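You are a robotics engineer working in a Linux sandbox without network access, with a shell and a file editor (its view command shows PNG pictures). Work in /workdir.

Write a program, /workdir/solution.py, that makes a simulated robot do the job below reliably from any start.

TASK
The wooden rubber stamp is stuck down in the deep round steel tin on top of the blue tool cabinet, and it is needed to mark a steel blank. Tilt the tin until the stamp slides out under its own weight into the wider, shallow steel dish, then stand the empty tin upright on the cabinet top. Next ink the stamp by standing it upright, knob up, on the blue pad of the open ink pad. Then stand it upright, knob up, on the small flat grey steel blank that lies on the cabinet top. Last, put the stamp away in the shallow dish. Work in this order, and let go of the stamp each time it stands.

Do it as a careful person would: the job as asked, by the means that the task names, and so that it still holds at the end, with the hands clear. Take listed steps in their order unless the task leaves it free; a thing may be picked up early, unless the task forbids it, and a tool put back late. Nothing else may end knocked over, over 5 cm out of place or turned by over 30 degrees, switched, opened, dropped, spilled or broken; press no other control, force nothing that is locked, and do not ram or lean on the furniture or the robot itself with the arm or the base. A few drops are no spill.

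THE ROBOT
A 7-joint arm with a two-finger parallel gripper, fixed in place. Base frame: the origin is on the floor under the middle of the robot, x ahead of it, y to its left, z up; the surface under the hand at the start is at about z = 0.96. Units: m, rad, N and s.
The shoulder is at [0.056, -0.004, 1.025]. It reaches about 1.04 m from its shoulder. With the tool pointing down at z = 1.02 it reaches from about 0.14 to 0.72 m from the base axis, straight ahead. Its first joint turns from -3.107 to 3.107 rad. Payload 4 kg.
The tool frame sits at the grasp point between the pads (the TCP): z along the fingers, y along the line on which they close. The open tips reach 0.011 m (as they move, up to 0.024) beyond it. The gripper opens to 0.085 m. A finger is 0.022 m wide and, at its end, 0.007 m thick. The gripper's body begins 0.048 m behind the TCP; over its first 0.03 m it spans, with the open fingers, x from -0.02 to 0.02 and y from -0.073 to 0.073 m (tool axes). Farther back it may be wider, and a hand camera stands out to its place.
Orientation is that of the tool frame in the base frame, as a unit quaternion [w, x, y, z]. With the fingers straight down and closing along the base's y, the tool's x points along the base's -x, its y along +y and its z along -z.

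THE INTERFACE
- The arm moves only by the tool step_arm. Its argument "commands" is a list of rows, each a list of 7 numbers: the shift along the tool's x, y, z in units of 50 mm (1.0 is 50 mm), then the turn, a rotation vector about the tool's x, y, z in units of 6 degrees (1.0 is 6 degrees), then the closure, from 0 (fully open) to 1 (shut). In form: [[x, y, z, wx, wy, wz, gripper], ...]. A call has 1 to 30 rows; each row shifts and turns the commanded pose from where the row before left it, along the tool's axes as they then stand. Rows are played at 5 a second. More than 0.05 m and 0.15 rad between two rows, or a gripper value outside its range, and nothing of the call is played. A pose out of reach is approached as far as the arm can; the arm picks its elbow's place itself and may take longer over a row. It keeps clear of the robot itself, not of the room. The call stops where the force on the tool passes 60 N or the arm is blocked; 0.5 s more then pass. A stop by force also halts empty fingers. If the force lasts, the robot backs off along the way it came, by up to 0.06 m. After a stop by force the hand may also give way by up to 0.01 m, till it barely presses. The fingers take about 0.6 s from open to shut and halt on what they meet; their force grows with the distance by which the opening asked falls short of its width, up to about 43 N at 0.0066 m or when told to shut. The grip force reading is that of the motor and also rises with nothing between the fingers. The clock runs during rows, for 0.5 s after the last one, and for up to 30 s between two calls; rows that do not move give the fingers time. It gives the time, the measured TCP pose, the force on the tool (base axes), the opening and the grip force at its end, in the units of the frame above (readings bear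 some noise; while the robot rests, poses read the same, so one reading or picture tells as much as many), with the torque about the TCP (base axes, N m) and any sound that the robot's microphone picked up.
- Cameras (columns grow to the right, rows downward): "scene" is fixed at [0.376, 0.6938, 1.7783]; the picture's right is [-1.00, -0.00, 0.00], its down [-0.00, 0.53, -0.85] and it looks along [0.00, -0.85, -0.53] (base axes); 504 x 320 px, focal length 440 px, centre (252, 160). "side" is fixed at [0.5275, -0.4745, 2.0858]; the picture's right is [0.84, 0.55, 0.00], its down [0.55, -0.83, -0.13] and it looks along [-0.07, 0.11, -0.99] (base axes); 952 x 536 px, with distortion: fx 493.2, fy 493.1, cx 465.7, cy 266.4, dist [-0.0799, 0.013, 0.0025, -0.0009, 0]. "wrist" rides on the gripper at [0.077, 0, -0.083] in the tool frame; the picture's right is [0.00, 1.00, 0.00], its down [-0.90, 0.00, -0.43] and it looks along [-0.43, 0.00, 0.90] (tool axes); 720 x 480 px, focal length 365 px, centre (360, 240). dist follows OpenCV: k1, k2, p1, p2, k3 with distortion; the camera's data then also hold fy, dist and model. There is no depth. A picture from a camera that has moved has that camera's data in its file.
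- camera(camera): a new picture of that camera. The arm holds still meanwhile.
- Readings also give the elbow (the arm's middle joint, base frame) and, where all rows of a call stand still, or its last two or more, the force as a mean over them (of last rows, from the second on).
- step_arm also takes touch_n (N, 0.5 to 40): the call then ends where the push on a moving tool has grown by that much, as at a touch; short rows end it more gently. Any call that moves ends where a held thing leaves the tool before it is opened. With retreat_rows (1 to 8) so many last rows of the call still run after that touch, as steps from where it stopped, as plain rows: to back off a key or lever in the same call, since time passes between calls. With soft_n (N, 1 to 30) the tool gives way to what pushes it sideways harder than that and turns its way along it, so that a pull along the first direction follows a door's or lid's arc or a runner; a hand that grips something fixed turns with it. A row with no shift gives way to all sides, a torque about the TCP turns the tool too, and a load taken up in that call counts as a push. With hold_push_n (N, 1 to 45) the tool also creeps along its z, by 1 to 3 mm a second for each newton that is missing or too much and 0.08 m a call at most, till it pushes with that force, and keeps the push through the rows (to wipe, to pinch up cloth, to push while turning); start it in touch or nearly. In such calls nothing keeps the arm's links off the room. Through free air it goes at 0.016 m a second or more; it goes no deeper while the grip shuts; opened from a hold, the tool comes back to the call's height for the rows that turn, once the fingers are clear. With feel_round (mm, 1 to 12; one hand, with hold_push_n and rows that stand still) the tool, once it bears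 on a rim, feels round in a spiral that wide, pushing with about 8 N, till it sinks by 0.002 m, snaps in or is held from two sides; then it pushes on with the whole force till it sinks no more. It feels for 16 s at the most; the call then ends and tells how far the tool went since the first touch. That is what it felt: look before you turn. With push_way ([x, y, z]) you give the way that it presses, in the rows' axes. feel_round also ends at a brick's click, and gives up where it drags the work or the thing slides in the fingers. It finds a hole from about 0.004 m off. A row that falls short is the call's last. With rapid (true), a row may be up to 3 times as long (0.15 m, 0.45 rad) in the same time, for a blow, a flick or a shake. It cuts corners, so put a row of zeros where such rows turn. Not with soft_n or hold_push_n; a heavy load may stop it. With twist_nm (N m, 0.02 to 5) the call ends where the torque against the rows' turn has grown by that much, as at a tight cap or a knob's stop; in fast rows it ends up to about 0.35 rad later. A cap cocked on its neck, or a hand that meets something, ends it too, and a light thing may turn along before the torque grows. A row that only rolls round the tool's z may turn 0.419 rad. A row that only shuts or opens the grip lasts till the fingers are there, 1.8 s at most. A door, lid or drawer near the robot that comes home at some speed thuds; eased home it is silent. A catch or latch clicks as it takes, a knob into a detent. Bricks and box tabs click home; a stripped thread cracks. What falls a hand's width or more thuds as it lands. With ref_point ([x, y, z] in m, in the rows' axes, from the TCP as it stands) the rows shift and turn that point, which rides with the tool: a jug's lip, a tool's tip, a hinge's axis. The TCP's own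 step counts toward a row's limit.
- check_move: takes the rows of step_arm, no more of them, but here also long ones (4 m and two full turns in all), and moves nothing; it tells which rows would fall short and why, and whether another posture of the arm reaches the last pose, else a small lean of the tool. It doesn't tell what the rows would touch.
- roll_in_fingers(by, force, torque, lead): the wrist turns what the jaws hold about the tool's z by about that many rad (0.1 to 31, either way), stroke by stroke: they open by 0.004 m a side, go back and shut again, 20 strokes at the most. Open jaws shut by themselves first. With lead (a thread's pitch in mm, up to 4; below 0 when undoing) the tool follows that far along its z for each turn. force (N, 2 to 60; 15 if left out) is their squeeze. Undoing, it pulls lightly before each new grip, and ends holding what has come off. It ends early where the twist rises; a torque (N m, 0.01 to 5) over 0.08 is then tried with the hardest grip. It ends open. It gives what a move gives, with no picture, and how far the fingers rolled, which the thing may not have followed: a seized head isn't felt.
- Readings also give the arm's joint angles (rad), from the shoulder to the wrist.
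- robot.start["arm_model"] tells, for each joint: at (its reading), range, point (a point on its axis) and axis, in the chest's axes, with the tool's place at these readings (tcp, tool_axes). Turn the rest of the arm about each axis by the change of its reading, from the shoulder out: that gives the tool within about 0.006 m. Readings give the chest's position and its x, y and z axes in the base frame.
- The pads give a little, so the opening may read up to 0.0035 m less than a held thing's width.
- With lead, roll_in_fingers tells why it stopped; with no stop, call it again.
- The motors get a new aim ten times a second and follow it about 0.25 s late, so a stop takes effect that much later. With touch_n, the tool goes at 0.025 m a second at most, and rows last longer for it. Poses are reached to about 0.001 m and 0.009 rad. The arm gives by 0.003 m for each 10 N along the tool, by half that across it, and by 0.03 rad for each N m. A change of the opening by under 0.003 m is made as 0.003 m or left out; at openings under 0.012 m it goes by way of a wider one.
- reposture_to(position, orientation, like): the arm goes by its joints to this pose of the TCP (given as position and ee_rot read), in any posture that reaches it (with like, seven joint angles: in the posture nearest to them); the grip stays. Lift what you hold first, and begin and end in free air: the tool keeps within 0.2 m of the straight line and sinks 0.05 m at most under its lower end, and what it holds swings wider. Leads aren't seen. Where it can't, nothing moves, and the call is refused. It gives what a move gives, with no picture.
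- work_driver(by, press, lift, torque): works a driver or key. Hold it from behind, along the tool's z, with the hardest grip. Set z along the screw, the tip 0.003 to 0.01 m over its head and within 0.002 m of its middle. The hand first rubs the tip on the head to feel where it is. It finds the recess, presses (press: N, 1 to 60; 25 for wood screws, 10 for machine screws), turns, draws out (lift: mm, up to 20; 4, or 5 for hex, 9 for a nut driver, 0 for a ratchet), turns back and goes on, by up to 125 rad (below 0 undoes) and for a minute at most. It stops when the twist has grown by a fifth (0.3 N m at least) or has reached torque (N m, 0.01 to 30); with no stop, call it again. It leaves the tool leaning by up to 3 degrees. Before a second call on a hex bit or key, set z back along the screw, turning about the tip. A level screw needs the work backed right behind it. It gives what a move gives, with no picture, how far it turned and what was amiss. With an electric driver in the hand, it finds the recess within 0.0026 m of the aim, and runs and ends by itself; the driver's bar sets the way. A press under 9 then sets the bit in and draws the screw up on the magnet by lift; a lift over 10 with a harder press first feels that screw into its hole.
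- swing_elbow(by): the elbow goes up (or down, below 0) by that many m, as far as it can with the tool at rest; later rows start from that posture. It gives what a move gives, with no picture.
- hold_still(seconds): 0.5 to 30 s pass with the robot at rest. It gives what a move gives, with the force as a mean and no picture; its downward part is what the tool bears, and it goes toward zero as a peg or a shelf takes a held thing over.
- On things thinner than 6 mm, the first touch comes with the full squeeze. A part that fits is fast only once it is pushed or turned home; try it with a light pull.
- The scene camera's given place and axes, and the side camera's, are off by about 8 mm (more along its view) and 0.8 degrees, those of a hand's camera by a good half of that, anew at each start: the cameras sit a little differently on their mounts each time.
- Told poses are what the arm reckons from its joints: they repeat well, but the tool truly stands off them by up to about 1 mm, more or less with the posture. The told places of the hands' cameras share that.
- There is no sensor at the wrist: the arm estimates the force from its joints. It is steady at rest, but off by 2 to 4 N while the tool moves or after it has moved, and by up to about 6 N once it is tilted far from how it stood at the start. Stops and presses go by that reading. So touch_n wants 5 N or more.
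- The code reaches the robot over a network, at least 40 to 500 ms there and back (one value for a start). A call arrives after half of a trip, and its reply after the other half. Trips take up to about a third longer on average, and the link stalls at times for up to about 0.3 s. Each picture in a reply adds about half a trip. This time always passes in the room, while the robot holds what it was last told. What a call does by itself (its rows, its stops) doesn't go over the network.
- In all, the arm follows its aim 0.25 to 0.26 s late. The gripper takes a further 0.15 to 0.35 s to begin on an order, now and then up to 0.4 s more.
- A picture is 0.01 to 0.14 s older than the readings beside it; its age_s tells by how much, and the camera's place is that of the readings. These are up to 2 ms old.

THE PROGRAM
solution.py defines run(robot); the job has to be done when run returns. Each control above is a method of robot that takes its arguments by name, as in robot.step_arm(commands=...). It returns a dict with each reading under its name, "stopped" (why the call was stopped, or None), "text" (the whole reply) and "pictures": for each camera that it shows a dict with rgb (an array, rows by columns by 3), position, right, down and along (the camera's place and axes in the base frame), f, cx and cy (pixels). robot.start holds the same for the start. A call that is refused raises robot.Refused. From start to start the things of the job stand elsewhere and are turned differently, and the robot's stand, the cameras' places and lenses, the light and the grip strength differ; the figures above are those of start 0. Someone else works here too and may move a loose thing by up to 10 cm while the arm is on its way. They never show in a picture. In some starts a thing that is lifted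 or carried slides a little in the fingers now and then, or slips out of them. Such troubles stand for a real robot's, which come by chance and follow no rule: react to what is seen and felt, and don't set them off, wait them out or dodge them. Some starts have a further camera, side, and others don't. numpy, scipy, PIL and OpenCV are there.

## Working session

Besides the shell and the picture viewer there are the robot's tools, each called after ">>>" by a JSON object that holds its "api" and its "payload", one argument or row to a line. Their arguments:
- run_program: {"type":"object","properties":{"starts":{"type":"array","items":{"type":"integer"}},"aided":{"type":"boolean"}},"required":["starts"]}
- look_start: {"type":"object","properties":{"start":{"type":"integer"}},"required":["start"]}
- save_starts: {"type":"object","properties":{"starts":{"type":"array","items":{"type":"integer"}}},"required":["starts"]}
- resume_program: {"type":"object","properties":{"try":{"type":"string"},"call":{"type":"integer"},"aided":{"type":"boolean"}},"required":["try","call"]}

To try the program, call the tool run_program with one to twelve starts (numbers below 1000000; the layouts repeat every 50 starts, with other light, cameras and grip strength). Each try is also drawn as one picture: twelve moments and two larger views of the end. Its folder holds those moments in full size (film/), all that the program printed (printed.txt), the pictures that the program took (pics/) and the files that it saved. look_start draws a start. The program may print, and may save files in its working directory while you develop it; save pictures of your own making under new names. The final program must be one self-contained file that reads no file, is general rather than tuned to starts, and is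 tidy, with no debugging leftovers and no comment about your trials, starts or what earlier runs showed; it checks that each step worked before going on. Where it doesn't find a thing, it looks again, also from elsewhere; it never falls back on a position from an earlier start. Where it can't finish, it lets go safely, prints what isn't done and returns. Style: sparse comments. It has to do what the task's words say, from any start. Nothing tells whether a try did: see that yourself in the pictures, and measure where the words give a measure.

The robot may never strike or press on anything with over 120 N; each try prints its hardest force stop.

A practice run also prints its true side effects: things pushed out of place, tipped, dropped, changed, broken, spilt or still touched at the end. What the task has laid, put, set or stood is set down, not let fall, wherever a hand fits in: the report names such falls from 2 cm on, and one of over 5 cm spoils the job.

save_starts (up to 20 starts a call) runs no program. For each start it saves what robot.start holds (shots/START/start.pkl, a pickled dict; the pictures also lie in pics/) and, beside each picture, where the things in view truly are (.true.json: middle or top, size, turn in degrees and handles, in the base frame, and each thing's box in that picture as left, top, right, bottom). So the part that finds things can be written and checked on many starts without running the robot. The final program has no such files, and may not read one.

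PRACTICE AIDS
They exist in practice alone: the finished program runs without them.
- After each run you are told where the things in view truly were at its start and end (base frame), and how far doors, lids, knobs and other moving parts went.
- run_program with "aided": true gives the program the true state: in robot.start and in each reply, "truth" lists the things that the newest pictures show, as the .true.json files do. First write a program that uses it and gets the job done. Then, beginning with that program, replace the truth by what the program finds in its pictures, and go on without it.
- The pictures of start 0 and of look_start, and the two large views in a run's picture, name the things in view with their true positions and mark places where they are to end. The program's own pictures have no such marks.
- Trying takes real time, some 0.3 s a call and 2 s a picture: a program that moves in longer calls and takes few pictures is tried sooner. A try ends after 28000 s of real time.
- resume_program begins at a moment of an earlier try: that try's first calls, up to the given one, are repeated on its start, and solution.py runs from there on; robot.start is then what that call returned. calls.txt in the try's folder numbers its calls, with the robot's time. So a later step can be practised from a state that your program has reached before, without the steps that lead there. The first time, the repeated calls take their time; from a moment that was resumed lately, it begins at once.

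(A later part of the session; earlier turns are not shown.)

```bash
cd /workdir; cat src/c_vision.py src/d_fit.py
```

```text
# ---------------------------------------------------------------- pictures

def camera_pose(picture):
    axes = np.c_[picture["right"], picture["down"], picture["along"]]
    return pose(picture["position"], Rotation.from_matrix(axes).as_matrix())


def blur(image, sigma):
    return cv2.GaussianBlur(image, (0, 0), sigma)


def sample(image, uv):
    return ndimage.map_coordinates(image, [uv[..., 1], uv[..., 0]], order=1, mode="constant")


def slopes(image, sigma):
    soft = blur(image, sigma)
    return cv2.Sobel(soft, cv2.CV_32F, 1, 0) / 8, cv2.Sobel(soft, cv2.CV_32F, 0, 1) / 8


def edge_field(rgb, sigma, floor):
    """Cosine and sine of twice the edges' direction, near 1 in size on a clear edge."""
    gx, gy = slopes(np.log(rgb + 15), 0.8)
    c, s = blur((gx * gx - gy * gy).mean(-1), sigma), blur((2 * gx * gy).mean(-1), sigma)
    size = np.hypot(c, s) + floor ** 2
    return c / size, s / size


def blueness(rgb):
    r, g, b = cv2.split(blur(rgb, 0.8))
    return np.clip(((b - np.maximum(r, g)) / (b + 20) - 0.15) / 0.15, 0, 1)


def climb(score, start, spread, rounds=12, count=120):
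    """Random search for the best parameters; score takes one candidate per row."""
    rng = np.random.default_rng(0)
    best, cov = np.array(start, float), np.diag(np.square(spread))
    centre = best
    for _ in range(rounds):
        tries = np.vstack([best, centre, rng.multivariate_normal(centre, cov, count)])
        values = score(tries)
        elite = tries[np.argsort(-values)[:count // 8]]
        cov = 0.35 * cov + 0.65 * (elite - centre).T @ (elite - centre) / len(elite)
        best, centre = elite[0], elite.mean(0)
    return best, values.max()


class View:
    def __init__(self, picture, T=None, hand=None, width=OPEN):
        self.rgb = np.asarray(picture["rgb"], np.float32)
        self.T = camera_pose(picture) if T is None else T
        self.focal = np.array([picture["f"], picture.get("fy", picture["f"])])
        self.centre = np.array([picture["cx"], picture["cy"]]) - 0.5
        self.dist = picture.get("dist")
        self.hand = hand
        self.free = np.zeros(self.rgb.shape[:2], np.float32)
        self.free[3:-3, 3:-3] = 1
        if hand is not None:
            self.mask_fingers(width)

    def mask_fingers(self, width):
        half, tip = width / 2, tip_reach(width)
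        for side in (-1, 1):
            for wide, near, far, back, front in ((0.012, -0.0005, 0.0085, 0.04, -0.001),
                                                 (0.011, 0.007, 0.015, 0.04, 0.005),
                                                 (0.02, -0.002, 0.032, 0.052, 0.036),
                                                 (0.02, -0.004, 0.05, 0.07, 0.046)):
                corners = np.stack(grid([-wide, wide], side * (half + np.array([near, far])),
                                        [tip - back, tip - front]), -1)
                self.hide(apply(self.hand, corners))

    def hide(self, points):
        cv2.fillConvexPoly(self.free, cv2.convexHull(self.project(points).round().astype(np.int32)), 0)

    def past(self, points):
        """This view without the part that the points cover."""
        view = copy.copy(self)
        view.free = self.free.copy()
        view.hide(points)
        return view

    def lens(self, local):
        xy = local[..., :2] / np.maximum(local[..., 2:], 0.01)
        if self.dist is not None:
            k1, k2, p1, p2, k3 = self.dist
            x, y = np.clip(np.moveaxis(xy, -1, 0), -1.5, 1.5)
            r = x * x + y * y
            g = 1 + r * (k1 + r * (k2 + r * k3))
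            xy = np.stack([x * g + 2 * p1 * x * y + p2 * (r + 2 * x * x),
                           y * g + 2 * p2 * x * y + p1 * (r + 2 * y * y)], -1)
        return xy * self.focal + self.centre

    def project(self, points):
        return self.lens((points - self.T[:3, 3]) @ self.T[:3, :3])

    def on_plane(self, uv, z):
        ray = self.T[:3, :3] @ np.r_[(uv - self.centre) / self.focal, 1]
        return self.T[:3, 3] + ray * (z - self.T[2, 3]) / ray[2]

    def from_above(self, x, y, z):
        """The level plane at z, and how much of it is in sight."""
        uv = self.project(np.stack(np.broadcast_arrays(x, y, z), -1)).astype(np.float32)
        rgb = cv2.remap(self.rgb, uv, None, cv2.INTER_LINEAR, borderMode=cv2.BORDER_REPLICATE)
        free = cv2.remap(self.free, uv, None, cv2.INTER_NEAREST)
        return rgb, cv2.erode(free, np.ones((3, 3)))


def calibrate(views, mount):
    """The wrist camera's pose in the tool frame, from the light sides of the open pads."""
    near, far, front, back = 0.0441, 0.0493, 0.0088, -0.026
    points, inward = [], []
    for side in (-1, 1):
        for z in np.linspace(back + 0.002, front - 0.005, 12):
            points += [(0.011, side * near, z), (0.011, side * far, z)]
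            inward += [(0, side, 0), (0, -side, 0)]
        for y in np.linspace(near, far, 6)[1:-1]:
            points += [(0.011, side * y, back), (0.011, side * y, front)]
            inward += [(0, 0, 1), (0, 0, -1)]
    points, inward = np.array(points), np.array(inward)
    red = np.mean([np.log(v.rgb[..., 0] + 15) for v in views], 0)

    def mounts(X):
        return shift(*X[:, :3].T) @ turn(2, X[:, 3]) @ mount

    def score(X, sigma):
        soft = blur(red, sigma)
        inner, outer = (sample(soft, views[0].lens(apply(inv(mounts(X)), points + k * 3e-4 * sigma * inward)))
                        for k in (1, -1))
        return ((inner - outer) / (np.abs(inner - outer) + 0.4)).mean(-1)

    steps = np.arange(-0.015, 0.015, 0.001)
    coarse = np.stack(grid(steps, steps, steps, [0.0]), -1)
    best = coarse[score(coarse, 2.0).argmax()]
    best, value = climb(lambda X: score(X, 1.0), best, [0.0006, 0.0006, 0.0006, 0.005], 20)
    log('calibrated', best * 1000, value)  #DBG
    return mounts(best[None])[0], value


def outline(shape, yaw, grow=0.0):
    """Points and outward normals of a circle (a radius) or a rectangle (two sides)."""
    if np.isscalar(shape):
        normals = ring(1.0, n=160)[:, :2]
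        return normals * (shape + grow), normals
    a, b = np.array(shape) / 2 + grow
    u, v = np.linspace(-a, a, 62)[3:-3], np.linspace(-b, b, 42)[3:-3]
    points = np.r_[np.c_[u, 0 * u + b], np.c_[0 * v + a, v]]
    normals = np.r_[np.c_[0 * u, 0 * u + 1], np.c_[0 * v + 1, 0 * v]]
    R = turn(2, yaw)[:2, :2]
    return np.r_[points, -points] @ R.T, np.r_[normals, -normals] @ R.T


def along_outline(image, points, weights, cell):
    """For every place, the weighted mean of the image at the points about it."""
    n = int(np.abs(points).max() / cell) + 2
    kernel = np.zeros((2 * n + 1, 2 * n + 1), np.float32)
    at = points / cell + n
    base = np.floor(at).astype(int)
    for corner in ((0, 0), (0, 1), (1, 0), (1, 1)):
        share = np.prod(1 - np.abs(base + corner - at), -1)
        np.add.at(kernel, (base[:, 1] + corner[1], base[:, 0] + corner[0]), share * weights / len(points))
    return cv2.filter2D(image, -1, kernel, borderType=cv2.BORDER_CONSTANT)


def best_place(x, y, score, yaws):
    """The pose on the grid with the highest score(yaw), and that score."""
    def peak(yaw):
        values = score(yaw)
        return values.max(), yaw, values.argmax()

    value, yaw, i = max(map(peak, yaws))
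    if len(yaws) > 1:
        value, yaw, i = max(map(peak, yaw + (yaws[1] - yaws[0]) * np.linspace(-0.6, 0.6, 7)))
    return standing(x.flat[i], y.flat[i], yaw), float(value)


def find_cabinet(views, slack):
    """The dark mat in its blue border; the frame's y points away from the robot."""
    cell = 0.006
    x, y = np.meshgrid(np.arange(-0.6, 1.3, cell), np.arange(-1.2, 1.2, cell))
    blue, dark, seen = np.zeros((3,) + x.shape, np.float32)
    for view in views:
        rgb, free = view.from_above(x, y, TOP + 0.008)
        blue += free * blur(cv2.dilate(blueness(rgb), np.ones((slack, slack))), 0.3 + slack / 2)
        dark += free * (1 - blueness(rgb)) * np.clip((130 - rgb.max(-1)) / 40, 0, 1)
        seen += free
    blue, dark = (blue + 0.02) / (seen + 0.1), (dark + 0.06) / (seen + 0.1)

    def score(yaw):
        inside = np.vstack([outline(CABINET, yaw, -g)[0] for g in (0.025, 0.045, 0.1)])
        return along_outline(blue, outline(CABINET, yaw, -0.004)[0], 1, cell) + along_outline(dark, inside, 1, cell)

    T, value = best_place(x, y, score, np.arange(0, 180, 3) * DEG)
    return (T if T[:3, 1] @ T[:3, 3] > 0 else T @ turn(2, np.pi)), value


SHAPES = {"tape": (TAPE_R, TAPE_H), "pad": (PAD, PAD_H), "dish": (DISH_R, DISH_H),
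          "tin": (TIN_R - 0.001, TIN_H), "blank": (BLANK, BLANK_H)}


def find(view, name, cabinet, others, near=None, reach=0.0, least_seen=0.7):
    """Where a thing stands on the cabinet, and how well it matches, from 0 to 1."""
    shape, height = SHAPES[name]
    cell = 0.001 if near is not None and reach < 0.05 else 0.0015
    corners = apply(cabinet, np.stack(grid([-0.34, 0.34], [-0.23, 0.23], [0]), -1))[:, :2]
    low, high = corners.min(0), corners.max(0)
    if near is not None:
        low, high = near[:2, 3] - reach - 0.085, near[:2, 3] + reach + 0.085
    x, y = np.meshgrid(np.arange(low[0], high[0], cell), np.arange(low[1], high[1], cell))
    rgb, free = view.from_above(x, y, TOP + height)
    places = np.stack([x, y, 0 * x], -1)
    inside = np.abs(apply(inv(cabinet), places)[..., :2]) - np.array(CABINET) / 2
    handicap = 2.0 * (inside.max(-1) > (-0.02 if name == "blank" else -0.03))
    if near is not None:
        handicap += 2.0 * (norm(places[..., :2] - near[:2, 3]) > reach)
    for other, T in others.items():
        if other != name and other in SHAPES and list(SHAPES).index(other) < list(SHAPES).index(name):
            handicap += 0.4 * (norm(places[..., :2] - T[:2, 3]) < 0.05)
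            if (name, other) == ("blank", "pad"):
                local = np.abs(apply(inv(T), places))
                handicap += 0.25 * (np.hypot(local[..., 0], local[..., 1] - 0.072) < 0.022)
    blue = blueness(rgb) * free
    c, s = (f * free for f in edge_field(rgb, 0.0012 / cell, 20 * cell))

    def share(image, yaw, grows):
        points = np.vstack([outline(shape, yaw, grow)[0] for grow in grows])
        return along_outline(image, points, 1, cell) / np.maximum(along_outline(free, points, 1, cell), least_seen)

    def score(yaw):
        points, normals = outline(shape, yaw)
        twice = 2 * bearing(normals)
        seen = np.maximum(along_outline(free, points, 1, cell), least_seen)
        edges = along_outline(c, points, np.cos(twice), cell) + along_outline(s, points, np.sin(twice), cell)
        if name == "tape":
            return 0.6 * share(blue, yaw, (-0.008,)) + 0.4 * edges / seen - share(blue, yaw, (-0.03,)) - handicap
        if name == "pad":
            inside, outside, edge = (share(blue, yaw, grows) for grows in ((-0.004, -0.018), (0.004, 0.008), (-0.001,)))
            return 0.9 * (inside - outside) + 0.15 * (edge - share(blue, yaw, (0.001,))) - handicap
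        return edges / seen - along_outline(blue, outline(shape, yaw, -0.008)[0], 0.5, cell) - handicap

    T, value = best_place(x, y, score, [0.0] if np.isscalar(shape) else np.arange(0, 180, 5) * DEG)
    log('  find', name, T[:2, 3], bearing(T[:3, 0]) / DEG, value)  #DBG
    return T, value


def in_sight(view, name, T):
    """The share of a thing's outline that the picture shows."""
    shape, height = SHAPES[name]
    points = outline(shape, 0.0)[0]
    return sample(view.free, view.project(apply(T, np.c_[points, np.full(len(points), height)]))).mean()


def white_balance(views, cabinet):
    """Gains that make the mat grey."""
    x, y = np.meshgrid(np.arange(-0.28, 0.28, 0.004), np.arange(-0.18, 0.18, 0.004))
    places = np.moveaxis(apply(cabinet, np.stack([x, y, 0 * x], -1)), -1, 0)
    pixels = [rgb[free > 0] for rgb, free in (view.from_above(*places) for view in views)]
    mat = np.median(np.vstack([np.ones((1, 3), np.float32), *pixels]), 0) + 5
    log('mat', mat)  #DBG
    return mat.mean() / mat

# ---------------------------------------------------------------- the stamp and the held tin

def box(x, y, z):
    return np.stack(grid([-x, x], [-y, y], z), -1)


STAMP_PARTS = [
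    np.vstack([box(0.0283, 0.0133, [0.0025, 0.0163]), box(0.03, 0.0133, [0.004, 0.0145]),
               box(0.0283, 0.015, [0.004, 0.0145])]),
    np.vstack([ring(0.0085, 0.016, 12), ring(0.0066, 0.034, 12)]),
    np.vstack([ring(r, z, 16) for r, z in ((0.0066, 0.034), (0.0137, 0.054), (0.0154, 0.06), (0.0146, 0.066),
                                           (0.0115, 0.071), (0.0075, 0.074), (0.002, 0.0756))])]
STAMP_LABELS = [box(0.025, 0, [0.0045, 0.0155]) + (0, y, 0) for y in (-0.015, 0.015)]
STAMP_POINTS = np.vstack(STAMP_PARTS)
STAMP_MIDDLE = 0.035
TIN_POINTS = np.vstack([ring(TIN_R, z, 36) for z in np.linspace(0, TIN_H, 9)])


def resting(x, y, yaw, z):
    """The ways in which the stamp rests on a level, with its middle over x, y."""
    sideways = turn(1, np.pi / 2)
    return [standing(x, y, yaw, z + height) @ R @ shift(0, 0, -STAMP_MIDDLE)
            for height, R in ((STAMP_MIDDLE, np.eye(4)), (0.016, sideways @ turn(2, np.pi / 2)),
                              (0.023, turn(1, 105 * DEG)))]


def warmth(view, balance):
    r, g, b = cv2.split(blur(view.rgb * balance, 0.8))
    return (r - b) / (r + g + b + 30)


def wood_spots(view, balance):
    """The middles of up to three wood-coloured patches, the densest first."""
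    size = 0.014 * view.focal[0] / (view.T[2, 3] - TOP - 0.03)
    wood = blur(np.clip((warmth(view, balance) - 0.08) / 0.1, 0, 1).astype(np.float32) * view.free, size)
    for _ in range(3):
        _, density, _, uv = cv2.minMaxLoc(wood)
        if density > 0.15:
            yield np.array(uv)
        cv2.circle(wood, uv, int(4 * size), 0, -1)


def wood_in_tin(view, balance, tin):
    mouth = np.vstack([ring(r, TIN_H, int(2000 * r)) for r in np.arange(0.002, 0.05, 0.002)])
    return np.mean(sample(warmth(view, balance), view.project(apply(tin, mouth))) > 0.13) > 0.04


def total(image, mask):
    return cv2.mean(image, mask)[0] * cv2.countNonZero(mask)


class Silhouette:
    """Compares the stamp's outline with the wood-coloured part of a picture about a point."""

    def __init__(self, view, balance, point, span=0.085):
        self.view = view
        self.zoom = 1400 * norm(point - view.T[:3, 3]) / view.focal[0]
        size = int(2 * span * 1400)
        self.corner = view.project(point) - size / 2 / self.zoom
        warp = np.c_[np.eye(2), -self.corner] * self.zoom
        warm, self.free = (cv2.warpAffine(a, warp, (size, size)) for a in (warmth(view, balance), view.free))
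        core = warm[(warm > 0.1) & (self.free > 0)]
        wood = np.clip(np.percentile(core, 70), 0.16, 0.26) if core.size > 100 else 0.2
        ground = np.clip(np.ma.median(np.ma.array(warm, mask=self.free == 0)).item(), -0.04, 0.04)
        level = ground + 0.43 * (wood - ground)
        self.evidence = np.clip((warm - level) / 0.035, -self.free, 1).astype(np.float32)

    def masks(self, poses):
        """The stamp's silhouettes, with the value 2 on the side that may bear the label."""
        cuts = np.cumsum([len(p) for p in STAMP_PARTS + STAMP_LABELS])[:-1]
        uv = (self.view.project(apply(poses, np.vstack(STAMP_PARTS + STAMP_LABELS))) - self.corner) * self.zoom
        facing = (inv(poses) @ self.view.T[:, 3])[:, 1] > 0
        for points, side in zip((np.clip(uv, -2000, 2000) * 16).astype(np.int32), facing):
            block, neck, knob, *labels = np.split(points, cuts)
            mask = np.zeros(self.evidence.shape, np.uint8)
            for part, value in ((block, 1), (labels[int(side)], 2), (neck, 1), (knob, 1)):
                cv2.fillConvexPoly(mask, cv2.convexHull(part), value, cv2.LINE_8, 4)
            yield mask

    def match(self, poses):
        return np.array([total(self.evidence, m) - min(total(self.evidence, m & 2), 0) for m in self.masks(poses)])

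    def quality(self, T, least_seen=0.3):
        wood = next(self.masks(T[None])) & 1
        return total(self.evidence * self.free, wood) / max(total(self.free, wood), least_seen * wood.sum(), 1)


def rolled(T):
    return T @ turn(2, np.array([0, -25, 25, -55, 55, 90]) * DEG)


def fit_stamp(silhouettes, guesses, spread, stiffness, pivot=STAMP_MIDDLE, frame=np.eye(4)):
    """Refine the guesses by shifts and turns along the frame's axes; gives the best pose and its quality."""
    results = []
    for n, guess in enumerate(guesses):
        at = pose(along(guess, pivot), frame[:3, :3])

        def poses(X):
            return at @ pose(X[:, :3], Rotation.from_rotvec(X[:, 3:]).as_matrix()) @ inv(at) @ guess

        def score(X):
            return sum(s.match(poses(X)) for s in silhouettes) - stiffness * (2 * np.log1p(np.square(X / spread) / 2)).sum(-1)

        best, value = climb(score, np.zeros(6), spread, 14, 72)
        results.append((value + 3 * stiffness * (n == 0), poses(best[None])[0]))
    T = max(results, key=lambda r: r[0])[1]
    quality = min(s.quality(T) for s in silhouettes)
    log('  stamp fit', along(T, 0.039), along(T, KNOB), 'tilt', round(tilt(T) / DEG), 'yaw', round(bearing(T[:3, 0]) / DEG), 'xz', T[2, 0], 'q', quality, [int(r[0]) for r in results])  #DBG
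    return T, quality


def spot_stamp(view, balance, point, level):
    """The stamp's pose from one picture, given a point near its middle and the level that it rests on."""
    silhouette = Silhouette(view, balance, point)
    offsets = np.arange(-0.024, 0.025, 0.008)
    dx, dy, yaw = grid(offsets, offsets, np.arange(0, 360, 15) * DEG)
    guesses = [poses[silhouette.match(poses).argmax()] for poses in resting(point[0] + dx, point[1] + dy, yaw, level)]
    spread = np.array([0.005, 0.005, 0.002, 0.06, 0.06, 0.15])
    T, quality = fit_stamp([silhouette], guesses, spread, 15.0)
    if quality > 0.3 and tilt(T) > 30 * DEG:
        T, quality = fit_stamp([silhouette], rolled(T), spread * [0.5, 0.5, 0.5, 2, 2, 1], 15.0)
    if tilt(T) < 6 * DEG:
        ray = along(T, STAMP_MIDDLE) - view.T[:3, 3]
        T = pose(ray * np.clip(level - T[2, 3], -0.007, 0.007) / ray[2]) @ T
    return T, silhouette.quality(T, 0.85) * (apply(T, STAMP_POINTS)[:, 2].min() > TOP - 0.008)


def fit_held_stamp(view, balance, held):
    """The stamp's pose in the fingers, where it may have slid or swung about the pads."""
    guess, height = view.hand @ held, along(inv(held), 0.012)[2]
    pivot = pose(along(guess, height), view.hand[:3, :3])
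    changes = [*turn(1, np.array([0, -0.5, 0.5, -1.0, 1.0])), *shift(0, 0, np.array([-0.012, 0.01]))]
    guesses = [*(pivot @ np.array(changes) @ inv(pivot) @ guess), *rolled(guess)[1:3]]
    return fit_stamp([Silhouette(view, balance, along(guess, 0.045))], guesses,
                     np.array([0.0012, 0.003, 0.005, 0.2, 0.07, 0.07]), 25.0, height, view.T)


def fit_tin(view, guess, spread, frame):
    """Refine the tin's pose by its rim, with shifts and turns about the frame; gives pose and quality."""
    rim = ring(TIN_R - 0.001, TIN_H, 90)

    def poses(X):
        return frame @ pose(X[:, :3], Rotation.from_rotvec(X[:, 3:]).as_matrix()) @ inv(frame) @ guess

    def scorer(sigma):
        c, s = edge_field(view.rgb, sigma, 0.04)

        def score(X):
            uv = view.project(apply(poses(X), rim))
            twice = 2 * bearing(np.roll(uv, 1, -2) - np.roll(uv, -1, -2))
            free = sample(view.free, uv)
            along = -sample(c, uv) * np.cos(twice) - sample(s, uv) * np.sin(twice)
            return (along * free).sum(-1) / np.maximum(free.sum(-1), 25) - 0.003 * np.square(X / spread).sum(-1)
        return score

    coarse, fine = scorer(4.0), scorer(1.3)
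    starts = [np.zeros(6)] + [climb(coarse, np.zeros(6), k * spread, 10, 400)[0] for k in (0.5, 1.5)]
    best, value = max((climb(fine, x, 0.25 * spread, 12, 160) for x in starts), key=lambda r: r[1])
    log('  tin fit', best[:3] * 1000, best[3:] / DEG, value, 'centre', apply(poses(best[None])[0], [[0, 0, TIN_H / 2]])[0], tilt(poses(best[None])[0]) / DEG)  #DBG
    return poses(best[None])[0], value
```

```bash
cd /workdir; cat src/e_room.py src/e_plan.py
```

```text
# ---------------------------------------------------------------- free room and ways through it

STAMP_BALLS = np.array([(x, y, 0.0085, 0.0085) for x in (-0.024, -0.008, 0.008, 0.024) for y in (-0.009, 0.009)]
                       + [(0, 0, 0.03, 0.009), (0, 0, KNOB, KNOB_R)])
TIN_BALLS = np.c_[TIN_POINTS, np.full(len(TIN_POINTS), 0.001)]
LEVELS = {"dish": DISH_FLOOR, "pad": PAD_H, "blank": BLANK_H}
MAST = np.array([-0.06, 0.17])


def placed(T, balls):
    centres = apply(T, balls[:, :3])
    return np.concatenate([centres, np.broadcast_to(balls[:, 3:], centres.shape[:-1] + (1,))], -1)


def to_block(*beyond):
    """Signed distance to a block, from how far a point lies beyond each pair of its faces."""
    beyond = np.stack(np.broadcast_arrays(*beyond), -1)
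    return norm(np.maximum(beyond, 0)) + np.minimum(beyond.max(-1), 0)


def to_dish(r, h):
    rise = np.array([DISH_R - DISH_FLOOR_R, DISH_H - DISH_FLOOR])
    offset = np.stack([r - DISH_FLOOR_R, h - DISH_FLOOR], -1)
    wall = norm(offset - np.clip(offset @ rise / (rise @ rise), 0, 1)[..., None] * rise) - 0.0015
    under = (r < DISH_R) & (h < DISH_FLOOR + np.maximum(r - DISH_FLOOR_R, 0) * rise[1] / rise[0])
    return np.minimum(np.where(under, -wall - 0.003, wall), to_block(r - DISH_FLOOR_R, h - DISH_FLOOR))


class Room:
    """The cabinet, which stands in a corner, and the things on it."""

    def __init__(self, kin, cabinet, things=()):
        self.kin = kin
        self.cabinet = cabinet
        self.things = dict(things)
        self.failed_at = []

    def without(self, name):
        return Room(self.kin, self.cabinet, {k: T for k, T in self.things.items() if k != name})

    def to_walls(self, points):
        local = apply(inv(self.cabinet), points)
        return np.minimum.reduce([CABINET[1] / 2 + 0.01 - local[..., 1], CABINET[0] / 2 + 0.04 - local[..., 0],
                                  norm(points[..., :2] - MAST) - 0.08])

    def gaps(self, balls, skip=()):
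        points, h = balls[..., :3], balls[..., 2] - TOP
        edge = (np.abs(apply(inv(self.cabinet), points)[..., :2]) - np.array(CABINET) / 2).max(-1)
        gaps = [h, to_block(np.abs(edge + 0.005) - 0.008, h - 0.012),
                to_block(norm(points[..., :2] - self.kin.shoulder[:2]) - 0.08, h - 0.3)]
        if "walls" not in skip:
            gaps.append(self.to_walls(points))
        for name, T in self.things.items():
            if name in skip:
                continue
            local = apply(inv(T), points)
            x, y, z, r = np.abs(local[..., 0]), np.abs(local[..., 1]), local[..., 2], norm(local[..., :2])
            if name == "dish":
                gaps.append(to_dish(r, z))
            elif name == "tin":
                gaps.append(to_block(r - TIN_R, np.abs(z - TIN_H / 2) - TIN_H / 2))
            elif name == "tape":
                gaps.append(to_block(r - TAPE_R, z - TAPE_H))
            elif name == "pad":
                gaps += [to_block(x - 0.055, y - 0.036, z - 0.016), to_block(x - 0.055, y - 0.108, z - 0.008)]
            elif name == "blank":
                gaps.append(to_block(x - BLANK[0] / 2, y - BLANK[1] / 2, z - BLANK_H))
            elif name == "stamp":
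                gaps += [to_block(x - 0.031, y - 0.016, np.abs(z - 0.0085) - 0.0085),
                         to_block(r - KNOB_R, np.abs(z - 0.039) - 0.039)]
        return np.minimum.reduce(gaps) - balls[..., 3]

    def gap(self, poses, balls, skip=()):
        return self.gaps(placed(poses, balls), skip).min(-1)

    def lift_needed(self, poses, balls, room, skip=()):
        """How far each pose has to be raised to have that much room."""
        lift = np.zeros(poses.shape[:-2])
        for _ in range(25):
            short = room - self.gap(shift(0, 0, lift) @ poses, balls, ["walls", *skip])
            if short.max() < 2e-4:
                break
            lift += np.where(short > 0, np.minimum(short + 0.001, 0.012), 0)
        return lift

    def trace(self, q, path):
        """The joints at the path's end, and how comfortably the arm gets there (below 0: not at all)."""
        joints = np.vstack([q, self.kin.follow(q, path)])
        _, elbow, wrist, _ = self.kin.chain(joints)
        links = np.stack([elbow, (elbow + wrist) / 2], 1)
        margin = self.kin.margin(joints)
        steps = np.diff(joints, axis=0)
        spare = [np.min(margin[1:] + np.maximum(0.05 - margin[0], 0) + 0.2 * 0.7 ** np.arange(1, len(margin))),
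                 margin[-1], 0.7 - np.abs(steps).max(), 0.6 - 0.045 * norm(steps).sum(),
                 5 * (self.to_walls(links).min() - 0.06), 5 * (links[..., 2].min() - TOP - 0.14)]
        return joints[-1], min(spare) - 0.03

    def route(self, q, start, goal, balls, onward=()):
        """A clear way for the tool to the goal from which the onward poses can be reached too.

        Gives the way, the joints after the onward poses and the comfort of it all."""
        length = norm(goal[:3, 3] - start[:3, 3]) / 0.03 + min(self.travel(q, goal), 4.0) / 0.25
        t = np.linspace(0, 1, 4 + int(length))[:, None]
        line = start[:3, 3] + t * (goal[:3, 3] - start[:3, 3])
        ways = [pose(line, start[:3, :3] @ Rotation.from_rotvec(t * rotvec(inv(start) @ goal)).as_matrix())]
        ends = [self.kin.solve(goal, branch) for branch in (1, -1)]
        for end in sorted((e for e in ends if self.kin.margin(e) > 0), key=lambda e: norm(e - q)):
            swing = self.kin.chain(q + t * (end - q))[0]
            ways += [pose(line, swing[:, :3, :3]), swing]
        tight = self.gap(np.array([start, goal]), balls)
        steps = 0.01 * np.arange(len(t))
        room = np.minimum(0.02, np.minimum(tight[0] + steps, tight[1] + steps[::-1]))
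        best = None, None, -1.0
        for way in ways:
            way[0], way[-1] = start, goal
            lift = self.lift_needed(way, balls, room)
            if len(balls) == len(hand_balls(OPEN)):
                lowest = placed(way, balls)[..., 2].min(-1)
                lift = np.maximum(lift, np.minimum(TOP + 0.11 - lowest, 2.5 * np.minimum(steps, steps[::-1])))
            lift[1:-1] = np.maximum(lift[1:-1], 0.7 * np.maximum(lift[:-2], lift[2:]))
            way = (shift(0, 0, lift) @ way)[1:]
            if self.gap(subdivide(start, way, 0.015, 0.08), balls).min() < min(0.008, tight.min() - 0.003):
                continue
            end, comfort = self.trace(q, [*way, *onward])
            if comfort > best[2]:
                best = way, end, comfort
            if comfort > 0.25:
                break
        return best

    def travel(self, q, poses):
        """A rough measure of the joints' motion to each pose."""
        ends = np.stack([self.kin.solve(poses, branch) for branch in (1, -1)])
        return (norm(ends - q) + 10 * (self.kin.margin(ends) < 0.05)).min(0)

    def effort(self, q, poses):
        """A cost for the joints' motion, and for poses like those in which a step has failed."""
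        cost = 0.1 * self.travel(q, poses)
        for T in self.failed_at:
            unlike = norm(poses[..., :3, 3] - T[:3, 3]) / 0.1, norm(norm(poses[..., :3, :3] - T[:3, :3]))
            cost += np.exp(-np.square(unlike).sum(0))
        return cost

    def on_cabinet(self, point):
        return np.all(np.abs(inv(self.cabinet) @ [*point, 1])[:2] < np.array(CABINET) / 2 + 0.01)

    def under(self, point):
        """The name of the thing under the point, or None over the mat."""
        for name in LEVELS:
            if name in self.things:
                local, shape = np.abs(inv(self.things[name]) @ [*point, 1])[:2], SHAPES[name][0]
                if norm(local) < shape if np.isscalar(shape) else np.all(local < np.array(shape) / 2):
                    return name
        return None

    def free_places(self, near, radius):
        """Places on the mat for a round thing, and costs that are low for roomy ones close to near."""
        x, y = grid(np.arange(-0.33, 0.33, 0.01), np.arange(-0.22, 0.22, 0.01))
        inner = (np.abs(x) < CABINET[0] / 2 - radius - 0.025) & (np.abs(y) < CABINET[1] / 2 - radius - 0.025)
        places = apply(self.cabinet, np.c_[x, y, 0 * x][inner])
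        room = np.full(len(places), 0.08)
        for name, T in self.things.items():
            local = np.abs(apply(inv(T), places))
            half = {"pad": (0.055, 0.108), "blank": (0.05, 0.025)}.get(name)
            gap = (to_block(local[:, 0] - half[0], local[:, 1] - half[1]) if half else
                   norm(places[:, :2] - T[:2, 3]) - {"dish": DISH_R, "stamp": 0.07}.get(name, TAPE_R))
            room = np.minimum(room, gap - radius)
        return places, norm(places[:, :2] - near[:2]) + 1.5 * (0.08 - room) + np.where(room < 0.012, np.inf, 0)


# ---------------------------------------------------------------- plans

PINCH_OPENING, KNOB_OPENING = 0.03, 0.043
LOADS = {"tin": TIN_BALLS, "stamp": STAMP_BALLS}
YAWS = np.arange(0, 360, 15) * DEG
LOOKING_DOWN = hand_down(*grid(YAWS, [0.1, 0.43, 0.7]))
POUR_FROM, STEEPEST = 8, 124


def choose(cost, attempt, limit=30):
    """The first comfortable plan among the cheapest candidates, else the least awkward one."""
    best, most, n = None, 0.0, 0
    for n, i in enumerate(np.argsort(cost)[:limit]):
        if cost[i] == np.inf:
            break
        plan, comfort = attempt(i)
        if comfort > most:
            best, most = plan, comfort
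        if best is not None and most > 0.2 - 0.015 * n:
            break
    log('  choose', attempt.__qualname__.split('.')[0], int(np.isfinite(cost).sum()), 'tried', n + 1, 'comfort', float(most), 'cost', float(np.min(cost, initial=np.inf)))  #DBG
    return best


def strain(value, least, enough):
    """No cost from enough on, 1 at least, and ruled out below that."""
    return np.where(value < least, np.inf, np.square(np.maximum(enough - value, 0) / (enough - least)))


def raised(T, height):
    return shift(0, 0, height) @ T


def upright_at(goal, T):
    """T set upright by the least turn, at the goal's place."""
    axis = np.cross(T[:3, 2], UP)
    return pose(goal[:3, 3], Rotation.from_rotvec(axis / np.sinc(tilt(T) / np.pi)).as_matrix() @ T[:3, :3])


def with_load(width, name=None, held=None):
    balls = hand_balls(width)
    return balls if name is None else np.vstack([balls, placed(held, LOADS[name])])


def hand_cost(room, poses, width, skip=()):
    """How tight and how awkward these poses are for the hand."""
    cost = strain(np.minimum(room.kin.ease(poses), room.kin.ease(raised(poses, 0.05))), 0.03, 0.4)
    able = np.isfinite(cost)
    gaps = room.gaps(placed(poses[able], hand_balls(width)), skip)
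    cost[able] += strain(gaps[:, :PAD_BALLS].min(-1), 0.0, 0.005) + strain(gaps[:, PAD_BALLS:].min(-1), 0.004, 0.02)
    return cost


def plan_posture(room, q, balls, turned):
    """Easy joint angles, with the tool over the cabinet and turned in one of the given ways, and a clear swing there."""
    poses = pose((room.cabinet @ [0, -0.1, 0.25, 1])[:3]) @ turned
    joints = np.concatenate([room.kin.solve(poses, branch) for branch in (1, -1)])

    def attempt(i):
        swing = room.kin.chain(np.linspace(q, joints[i], 25))[0]
        return joints[i], 10 * (room.gap(swing, balls).min() - 0.015)
    return choose(strain(room.kin.margin(joints), 0.0, 0.9) + 0.05 * norm(joints - q), attempt)


def plan_look(room, arm, balls, view, turned, point, radius, distance):
    """A way to a pose, turned in one of the given ways, that has the circle about the point in sight."""
    mount = inv(view.hand) @ view.T
    i, x, y, far = grid(np.arange(len(turned)), np.linspace(-0.5, 0.5, 5), np.linspace(-0.45, 0.15, 5), [1.0, 1.3])
    rays = np.c_[x, y, 1 + 0 * x] / np.sqrt(1 + x * x + y * y)[:, None]
    cameras = turned[i] @ mount
    sight = (cameras[:, :3, :3] @ rays[..., None])[..., 0]
    cameras[:, :3, 3] = point - distance * far[:, None] * sight
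    poses = cameras @ inv(mount)
    circle = point + np.vstack([ring(radius, n=16), ring(radius / 2, n=8)])
    seen = sample(view.free, view.lens(apply(inv(cameras), circle))).mean(-1)
    cost = (4 * (1 - seen) + 2 * (1 + sight[:, 2]) + (1 - rays[:, 2]) + 0.6 * (far - 1)
            + room.effort(arm.q, poses) + 0.5 * strain(room.kin.ease(poses), 0.03, 0.5))
    cost[np.argsort(cost)[400:]] = np.inf
    able = np.isfinite(cost)
    cost[able] += strain(room.gap(poses[able], balls), 0.012, 0.025)

    def attempt(i):
        way, _, comfort = room.route(arm.q, arm.T, poses[i], balls)
        return way, comfort
    return choose(cost, attempt)


def pinch(side, at):
    """The hand on the tin's wall, in the tin's frame."""
    return turn(2, at) @ shift(TIN_R - 0.003, 0, TIN_H) @ hand_down(side * np.pi / 2, 52 * DEG) @ shift(0, 0, -0.004)


def pour_poses(room, held, steepest):
    """Tool poses from upright to the steepest tilt, for every lip and every heading of the hand."""
    grip = inv(held)
    side = np.sign(np.cross(grip[:3, 3], grip[:3, 2])[2])
    lip, heading = grid(np.array([120, 135, 150, 165]) * DEG, np.arange(0, 360, 7.5) * DEG)
    grips = (turn(2, -bearing(grip[:3, 3]) - side * lip) @ grip)[:, None]
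    tilts = np.r_[np.linspace(0, 80, POUR_FROM + 1), 88, 95, 101, 106, 111, np.linspace(116, steepest, 6)]
    back = np.r_[np.full(len(tilts) - 6, 0.028), np.linspace(0.028, 0.06, 6)]
    yaw = heading[:, None] - bearing((turn(1, np.minimum(tilts, 100) * DEG) @ grips)[..., :3, 2])
    tipped = turn(2, yaw) @ turn(1, tilts * DEG)
    height = np.maximum(0.047 - (DISH_R - back) * np.tan((np.maximum(tilts, 78) - 90) * DEG), 0.026)
    lips = room.things["dish"][:3, 3] + np.stack(np.broadcast_arrays(
        -back * np.cos(yaw[:, -1:]), -back * np.sin(yaw[:, -1:]), height), -1)
    tins = pose(lips) @ tipped @ shift(-TIN_R, 0, -TIN_H)
    middle = tins[:, POUR_FROM:POUR_FROM + 1] @ shift(0, 0, TIN_H / 2)
    tins[:, :POUR_FROM] = pose(middle[..., :3, 3]) @ tipped[:, :POUR_FROM] @ shift(0, 0, -TIN_H / 2)
    poses = tins @ grips
    balls = placed(poses, np.vstack([hand_balls(0.0)[PAD_BALLS + 12:], placed(held, TIN_BALLS[::7])]))
    to_walls = (room.to_walls(balls[..., :3]) - balls[..., 3]).min(-1)
    early = slice(0, POUR_FROM)
    poses[:, early] = room.kin.drawn_in(poses[:, early], 1.5 * (0.025 - to_walls[:, early]))
    low = room.gap(poses[:, [-6, -3, -1]], hand_balls(0.0), ["walls"]).min(-1)
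    cost = strain(room.kin.ease(poses).min(-1), 0.0, 0.45) + 2 * strain(low, -0.02, 0.016)
    return poses, cost + strain(to_walls[:, POUR_FROM:].min(-1), 0.005, 0.03) + np.abs(lip - 135 * DEG)


def clear_pour(room, poses, held):
    """The pouring poses, raised just enough to touch nothing, and how well they still do."""
    balls = np.vstack([hand_balls(0.0) + [0, 0, 0, 0.005], placed(held, TIN_BALLS)])
    lift = room.lift_needed(poses, balls, np.where(np.arange(len(poses)) < POUR_FROM, 0.014, 0.005))
    lift[:POUR_FROM] = np.maximum(lift, 0.9 * np.roll(lift, -1))[:POUR_FROM]
    path = raised(poses, lift)
    to_walls = room.to_walls(apply(path[POUR_FROM:], balls[:, :3])) - balls[:, 3]
    return path, 10 * min(0.04 - lift[-6:].max(), 0.14 - lift.max(), 3 * to_walls.min() + 0.02)


def plan_pour(room, arm, held, steepest):
    """The way to the dish and the pouring poses."""
    poses, cost = pour_poses(room, held, steepest)

    def attempt(i):
        path, merit = clear_pour(room, poses[i], held)
        way, _, comfort = room.route(arm.q, arm.T, path[0], with_load(0.0, "tin", held), path[1:])
        return (way, path), min(comfort, merit)
    return choose(cost + room.effort(arm.q, poses[:, 0]), attempt)


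def plan_pinch(room, arm):
    """The way to above the tin and a grasp from which it can be poured."""
    tin, ahead = room.things["tin"], room.without("tin")
    grasps, pours, costs = [], [], []
    for side in (-1, 1):
        poses, cost = pour_poses(ahead, inv(pinch(side, 0.0)), STEEPEST)
        hands = tin @ pinch(side, YAWS)
        apart = np.abs(wrap(bearing(hands[:, None, :3, 2]) - bearing(poses[:, 0, :3, 2])))
        pairs = (hand_cost(room, hands, PINCH_OPENING, ["tin"]) + room.effort(arm.q, hands))[:, None] + cost
        for j, i in enumerate((pairs + 0.3 * apart).argmin(0)):
            grasps.append(hands[i]), pours.append(poses[j]), costs.append(pairs[i, j] + 0.3 * apart[i, j])

    def attempt(i):
        grasp, held = grasps[i], inv(grasps[i]) @ tin
        lifted = raised(grasp, 0.03)
        way, q, comfort = room.route(arm.q, arm.T, raised(grasp, 0.07), hand_balls(OPEN), [grasp, lifted])
        if comfort > 0:
            path, merit = clear_pour(ahead, pours[i], held)
            onward = ahead.route(q, lifted, path[0], with_load(0.0, "tin", held), path[1:])[2]
            comfort = min(comfort, onward, merit)
        return (way, grasp), comfort
    return choose(np.array(costs), attempt, 50)


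def plan_set_down(room, arm, name, held, width, goals, costs):
    """The way to above one of the goals, and the tool's pose there."""
    poses = goals @ inv(held)

    def attempt(i):
        way, _, comfort = room.route(arm.q, arm.T, raised(poses[i], 0.035), with_load(width, name, held), [poses[i]])
        return (way, poses[i]), comfort
    return choose(costs + hand_cost(room, poses, width) + room.effort(arm.q, poses), attempt)


def standing_goals(room, name):
    """Upright poses of the stamp in the middle of a thing, and their costs."""
    if name == "dish":
        yaws, costs = YAWS, 0 * YAWS
    else:
        off, half = grid(np.array([-24, -12, 0, 12, 24] if name == "pad" else [-8, 0, 8]), [0, 180])
        yaws, costs = (off + half) * DEG, 0.8 * np.square(off / off.max())
    return room.things[name] @ shift(0, 0, LEVELS[name]) @ turn(2, yaws), costs


def tin_goals(room, near):
    """Upright poses of the tin on free parts of the mat, and their costs."""
    places, costs = room.free_places(near, TIN_R)
    i, yaw = grid(np.argsort(costs)[:120:4], YAWS)
    return pose(places[i]) @ turn(2, yaw), 8 * costs[i]


def spare_goals(room, stamp, upright):
    """Poses for a change of grip, in the dish or on the mat: upright, or as it lies with the knob towards the robot."""
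    base = room.kin.shoulder * [1, 1, 0]
    outward = room.cabinet[:3, 3] * [1, 1, 0] - base
    places, costs = room.free_places(base + 0.48 * outward / norm(outward), 0.045)
    best = np.argsort(costs)[:72:12]
    places = np.vstack([along(room.things["dish"], DISH_FLOOR), places[best]])
    costs = np.r_[0, 0.2 + 4 * costs[best]]
    if upright:
        i, yaw = grid(np.arange(len(places)), YAWS)
        return pose(places[i]) @ turn(2, yaw), costs[i]
    i, off, flip = grid(np.arange(len(places)), np.arange(-90, 91, 30) * DEG, [0, np.pi])
    x, y, z = places[i].T
    poses = resting(x, y, bearing(base - places[i]) + off, z)[1 if abs(stamp[2, 0]) < 0.7 else 2]
    return poses @ turn(2, flip), costs[i] + 0.4 * np.abs(off)


def stamp_grasps(stamp, height):
    """Tool poses on the handle at that height, and their costs."""
    lying = tilt(stamp) > 30 * DEG
    leans = np.arange(-105, 106, 7.5) if height == KNOB else np.array([-97, -90, -83, 83, 90, 97])
    roll, lean, lower, rise = grid(YAWS, leans * DEG, [0, 0.005] if lying and height == KNOB else [0],
                                   [0.002, 0.006] if lying else [0])
    grasps = raised(stamp @ shift(0, 0, height - lower) @ hand_down(roll, lean) @ shift(0, 0, -0.012), rise)
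    cost = strain(-grasps[:, 2, 2], 0.3, 0.9) + 80 * lower + 60 * rise
    return grasps, cost + 0.3 * np.square(np.sin(roll)) + 0.1 * np.abs(lean) + 0.4 * np.maximum(lean - 0.3, 0)


def plan_pick(room, arm, height, goals, costs):
    """The way to above the stamp, and a grasp at that height of its handle that suits one of the goals."""
    stamp, ahead = room.things["stamp"], room.without("stamp")
    grasps, cost = stamp_grasps(stamp, height)
    cost += hand_cost(room, grasps, KNOB_OPENING) + room.effort(arm.q, grasps)
    able = np.flatnonzero(np.isfinite(cost))
    g, k = grid(able, np.arange(len(goals)))
    puts = goals[k] @ inv(stamp) @ grasps[g]
    total = cost[g] + costs[k] + 2 * strain(-puts[:, 2, 2], -0.05, 0.9) + strain(room.kin.ease(puts), 0.03, 0.4)
    total += 0.15 * norm(rotvec(inv(grasps[g]) @ puts)) if len(g) else 0
    total[np.argsort(total)[1500:]] = np.inf
    able = np.isfinite(total)
    total[able] += hand_cost(ahead, puts[able], KNOB_OPENING)

    def attempt(i):
        grasp, held = grasps[g[i]], inv(grasps[g[i]]) @ stamp
        lifted = raised(grasp, 0.04)
        way, q, comfort = room.route(arm.q, arm.T, raised(grasp, 0.05), hand_balls(arm.width), [grasp, lifted])
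        if comfort > 0:
            balls = with_load(0.03, "stamp", held)
            comfort = min(comfort, ahead.route(q, lifted, raised(puts[i], 0.035), balls, [puts[i]])[2])
        return (way, grasp), comfort
    return choose(total, attempt, 40)
```

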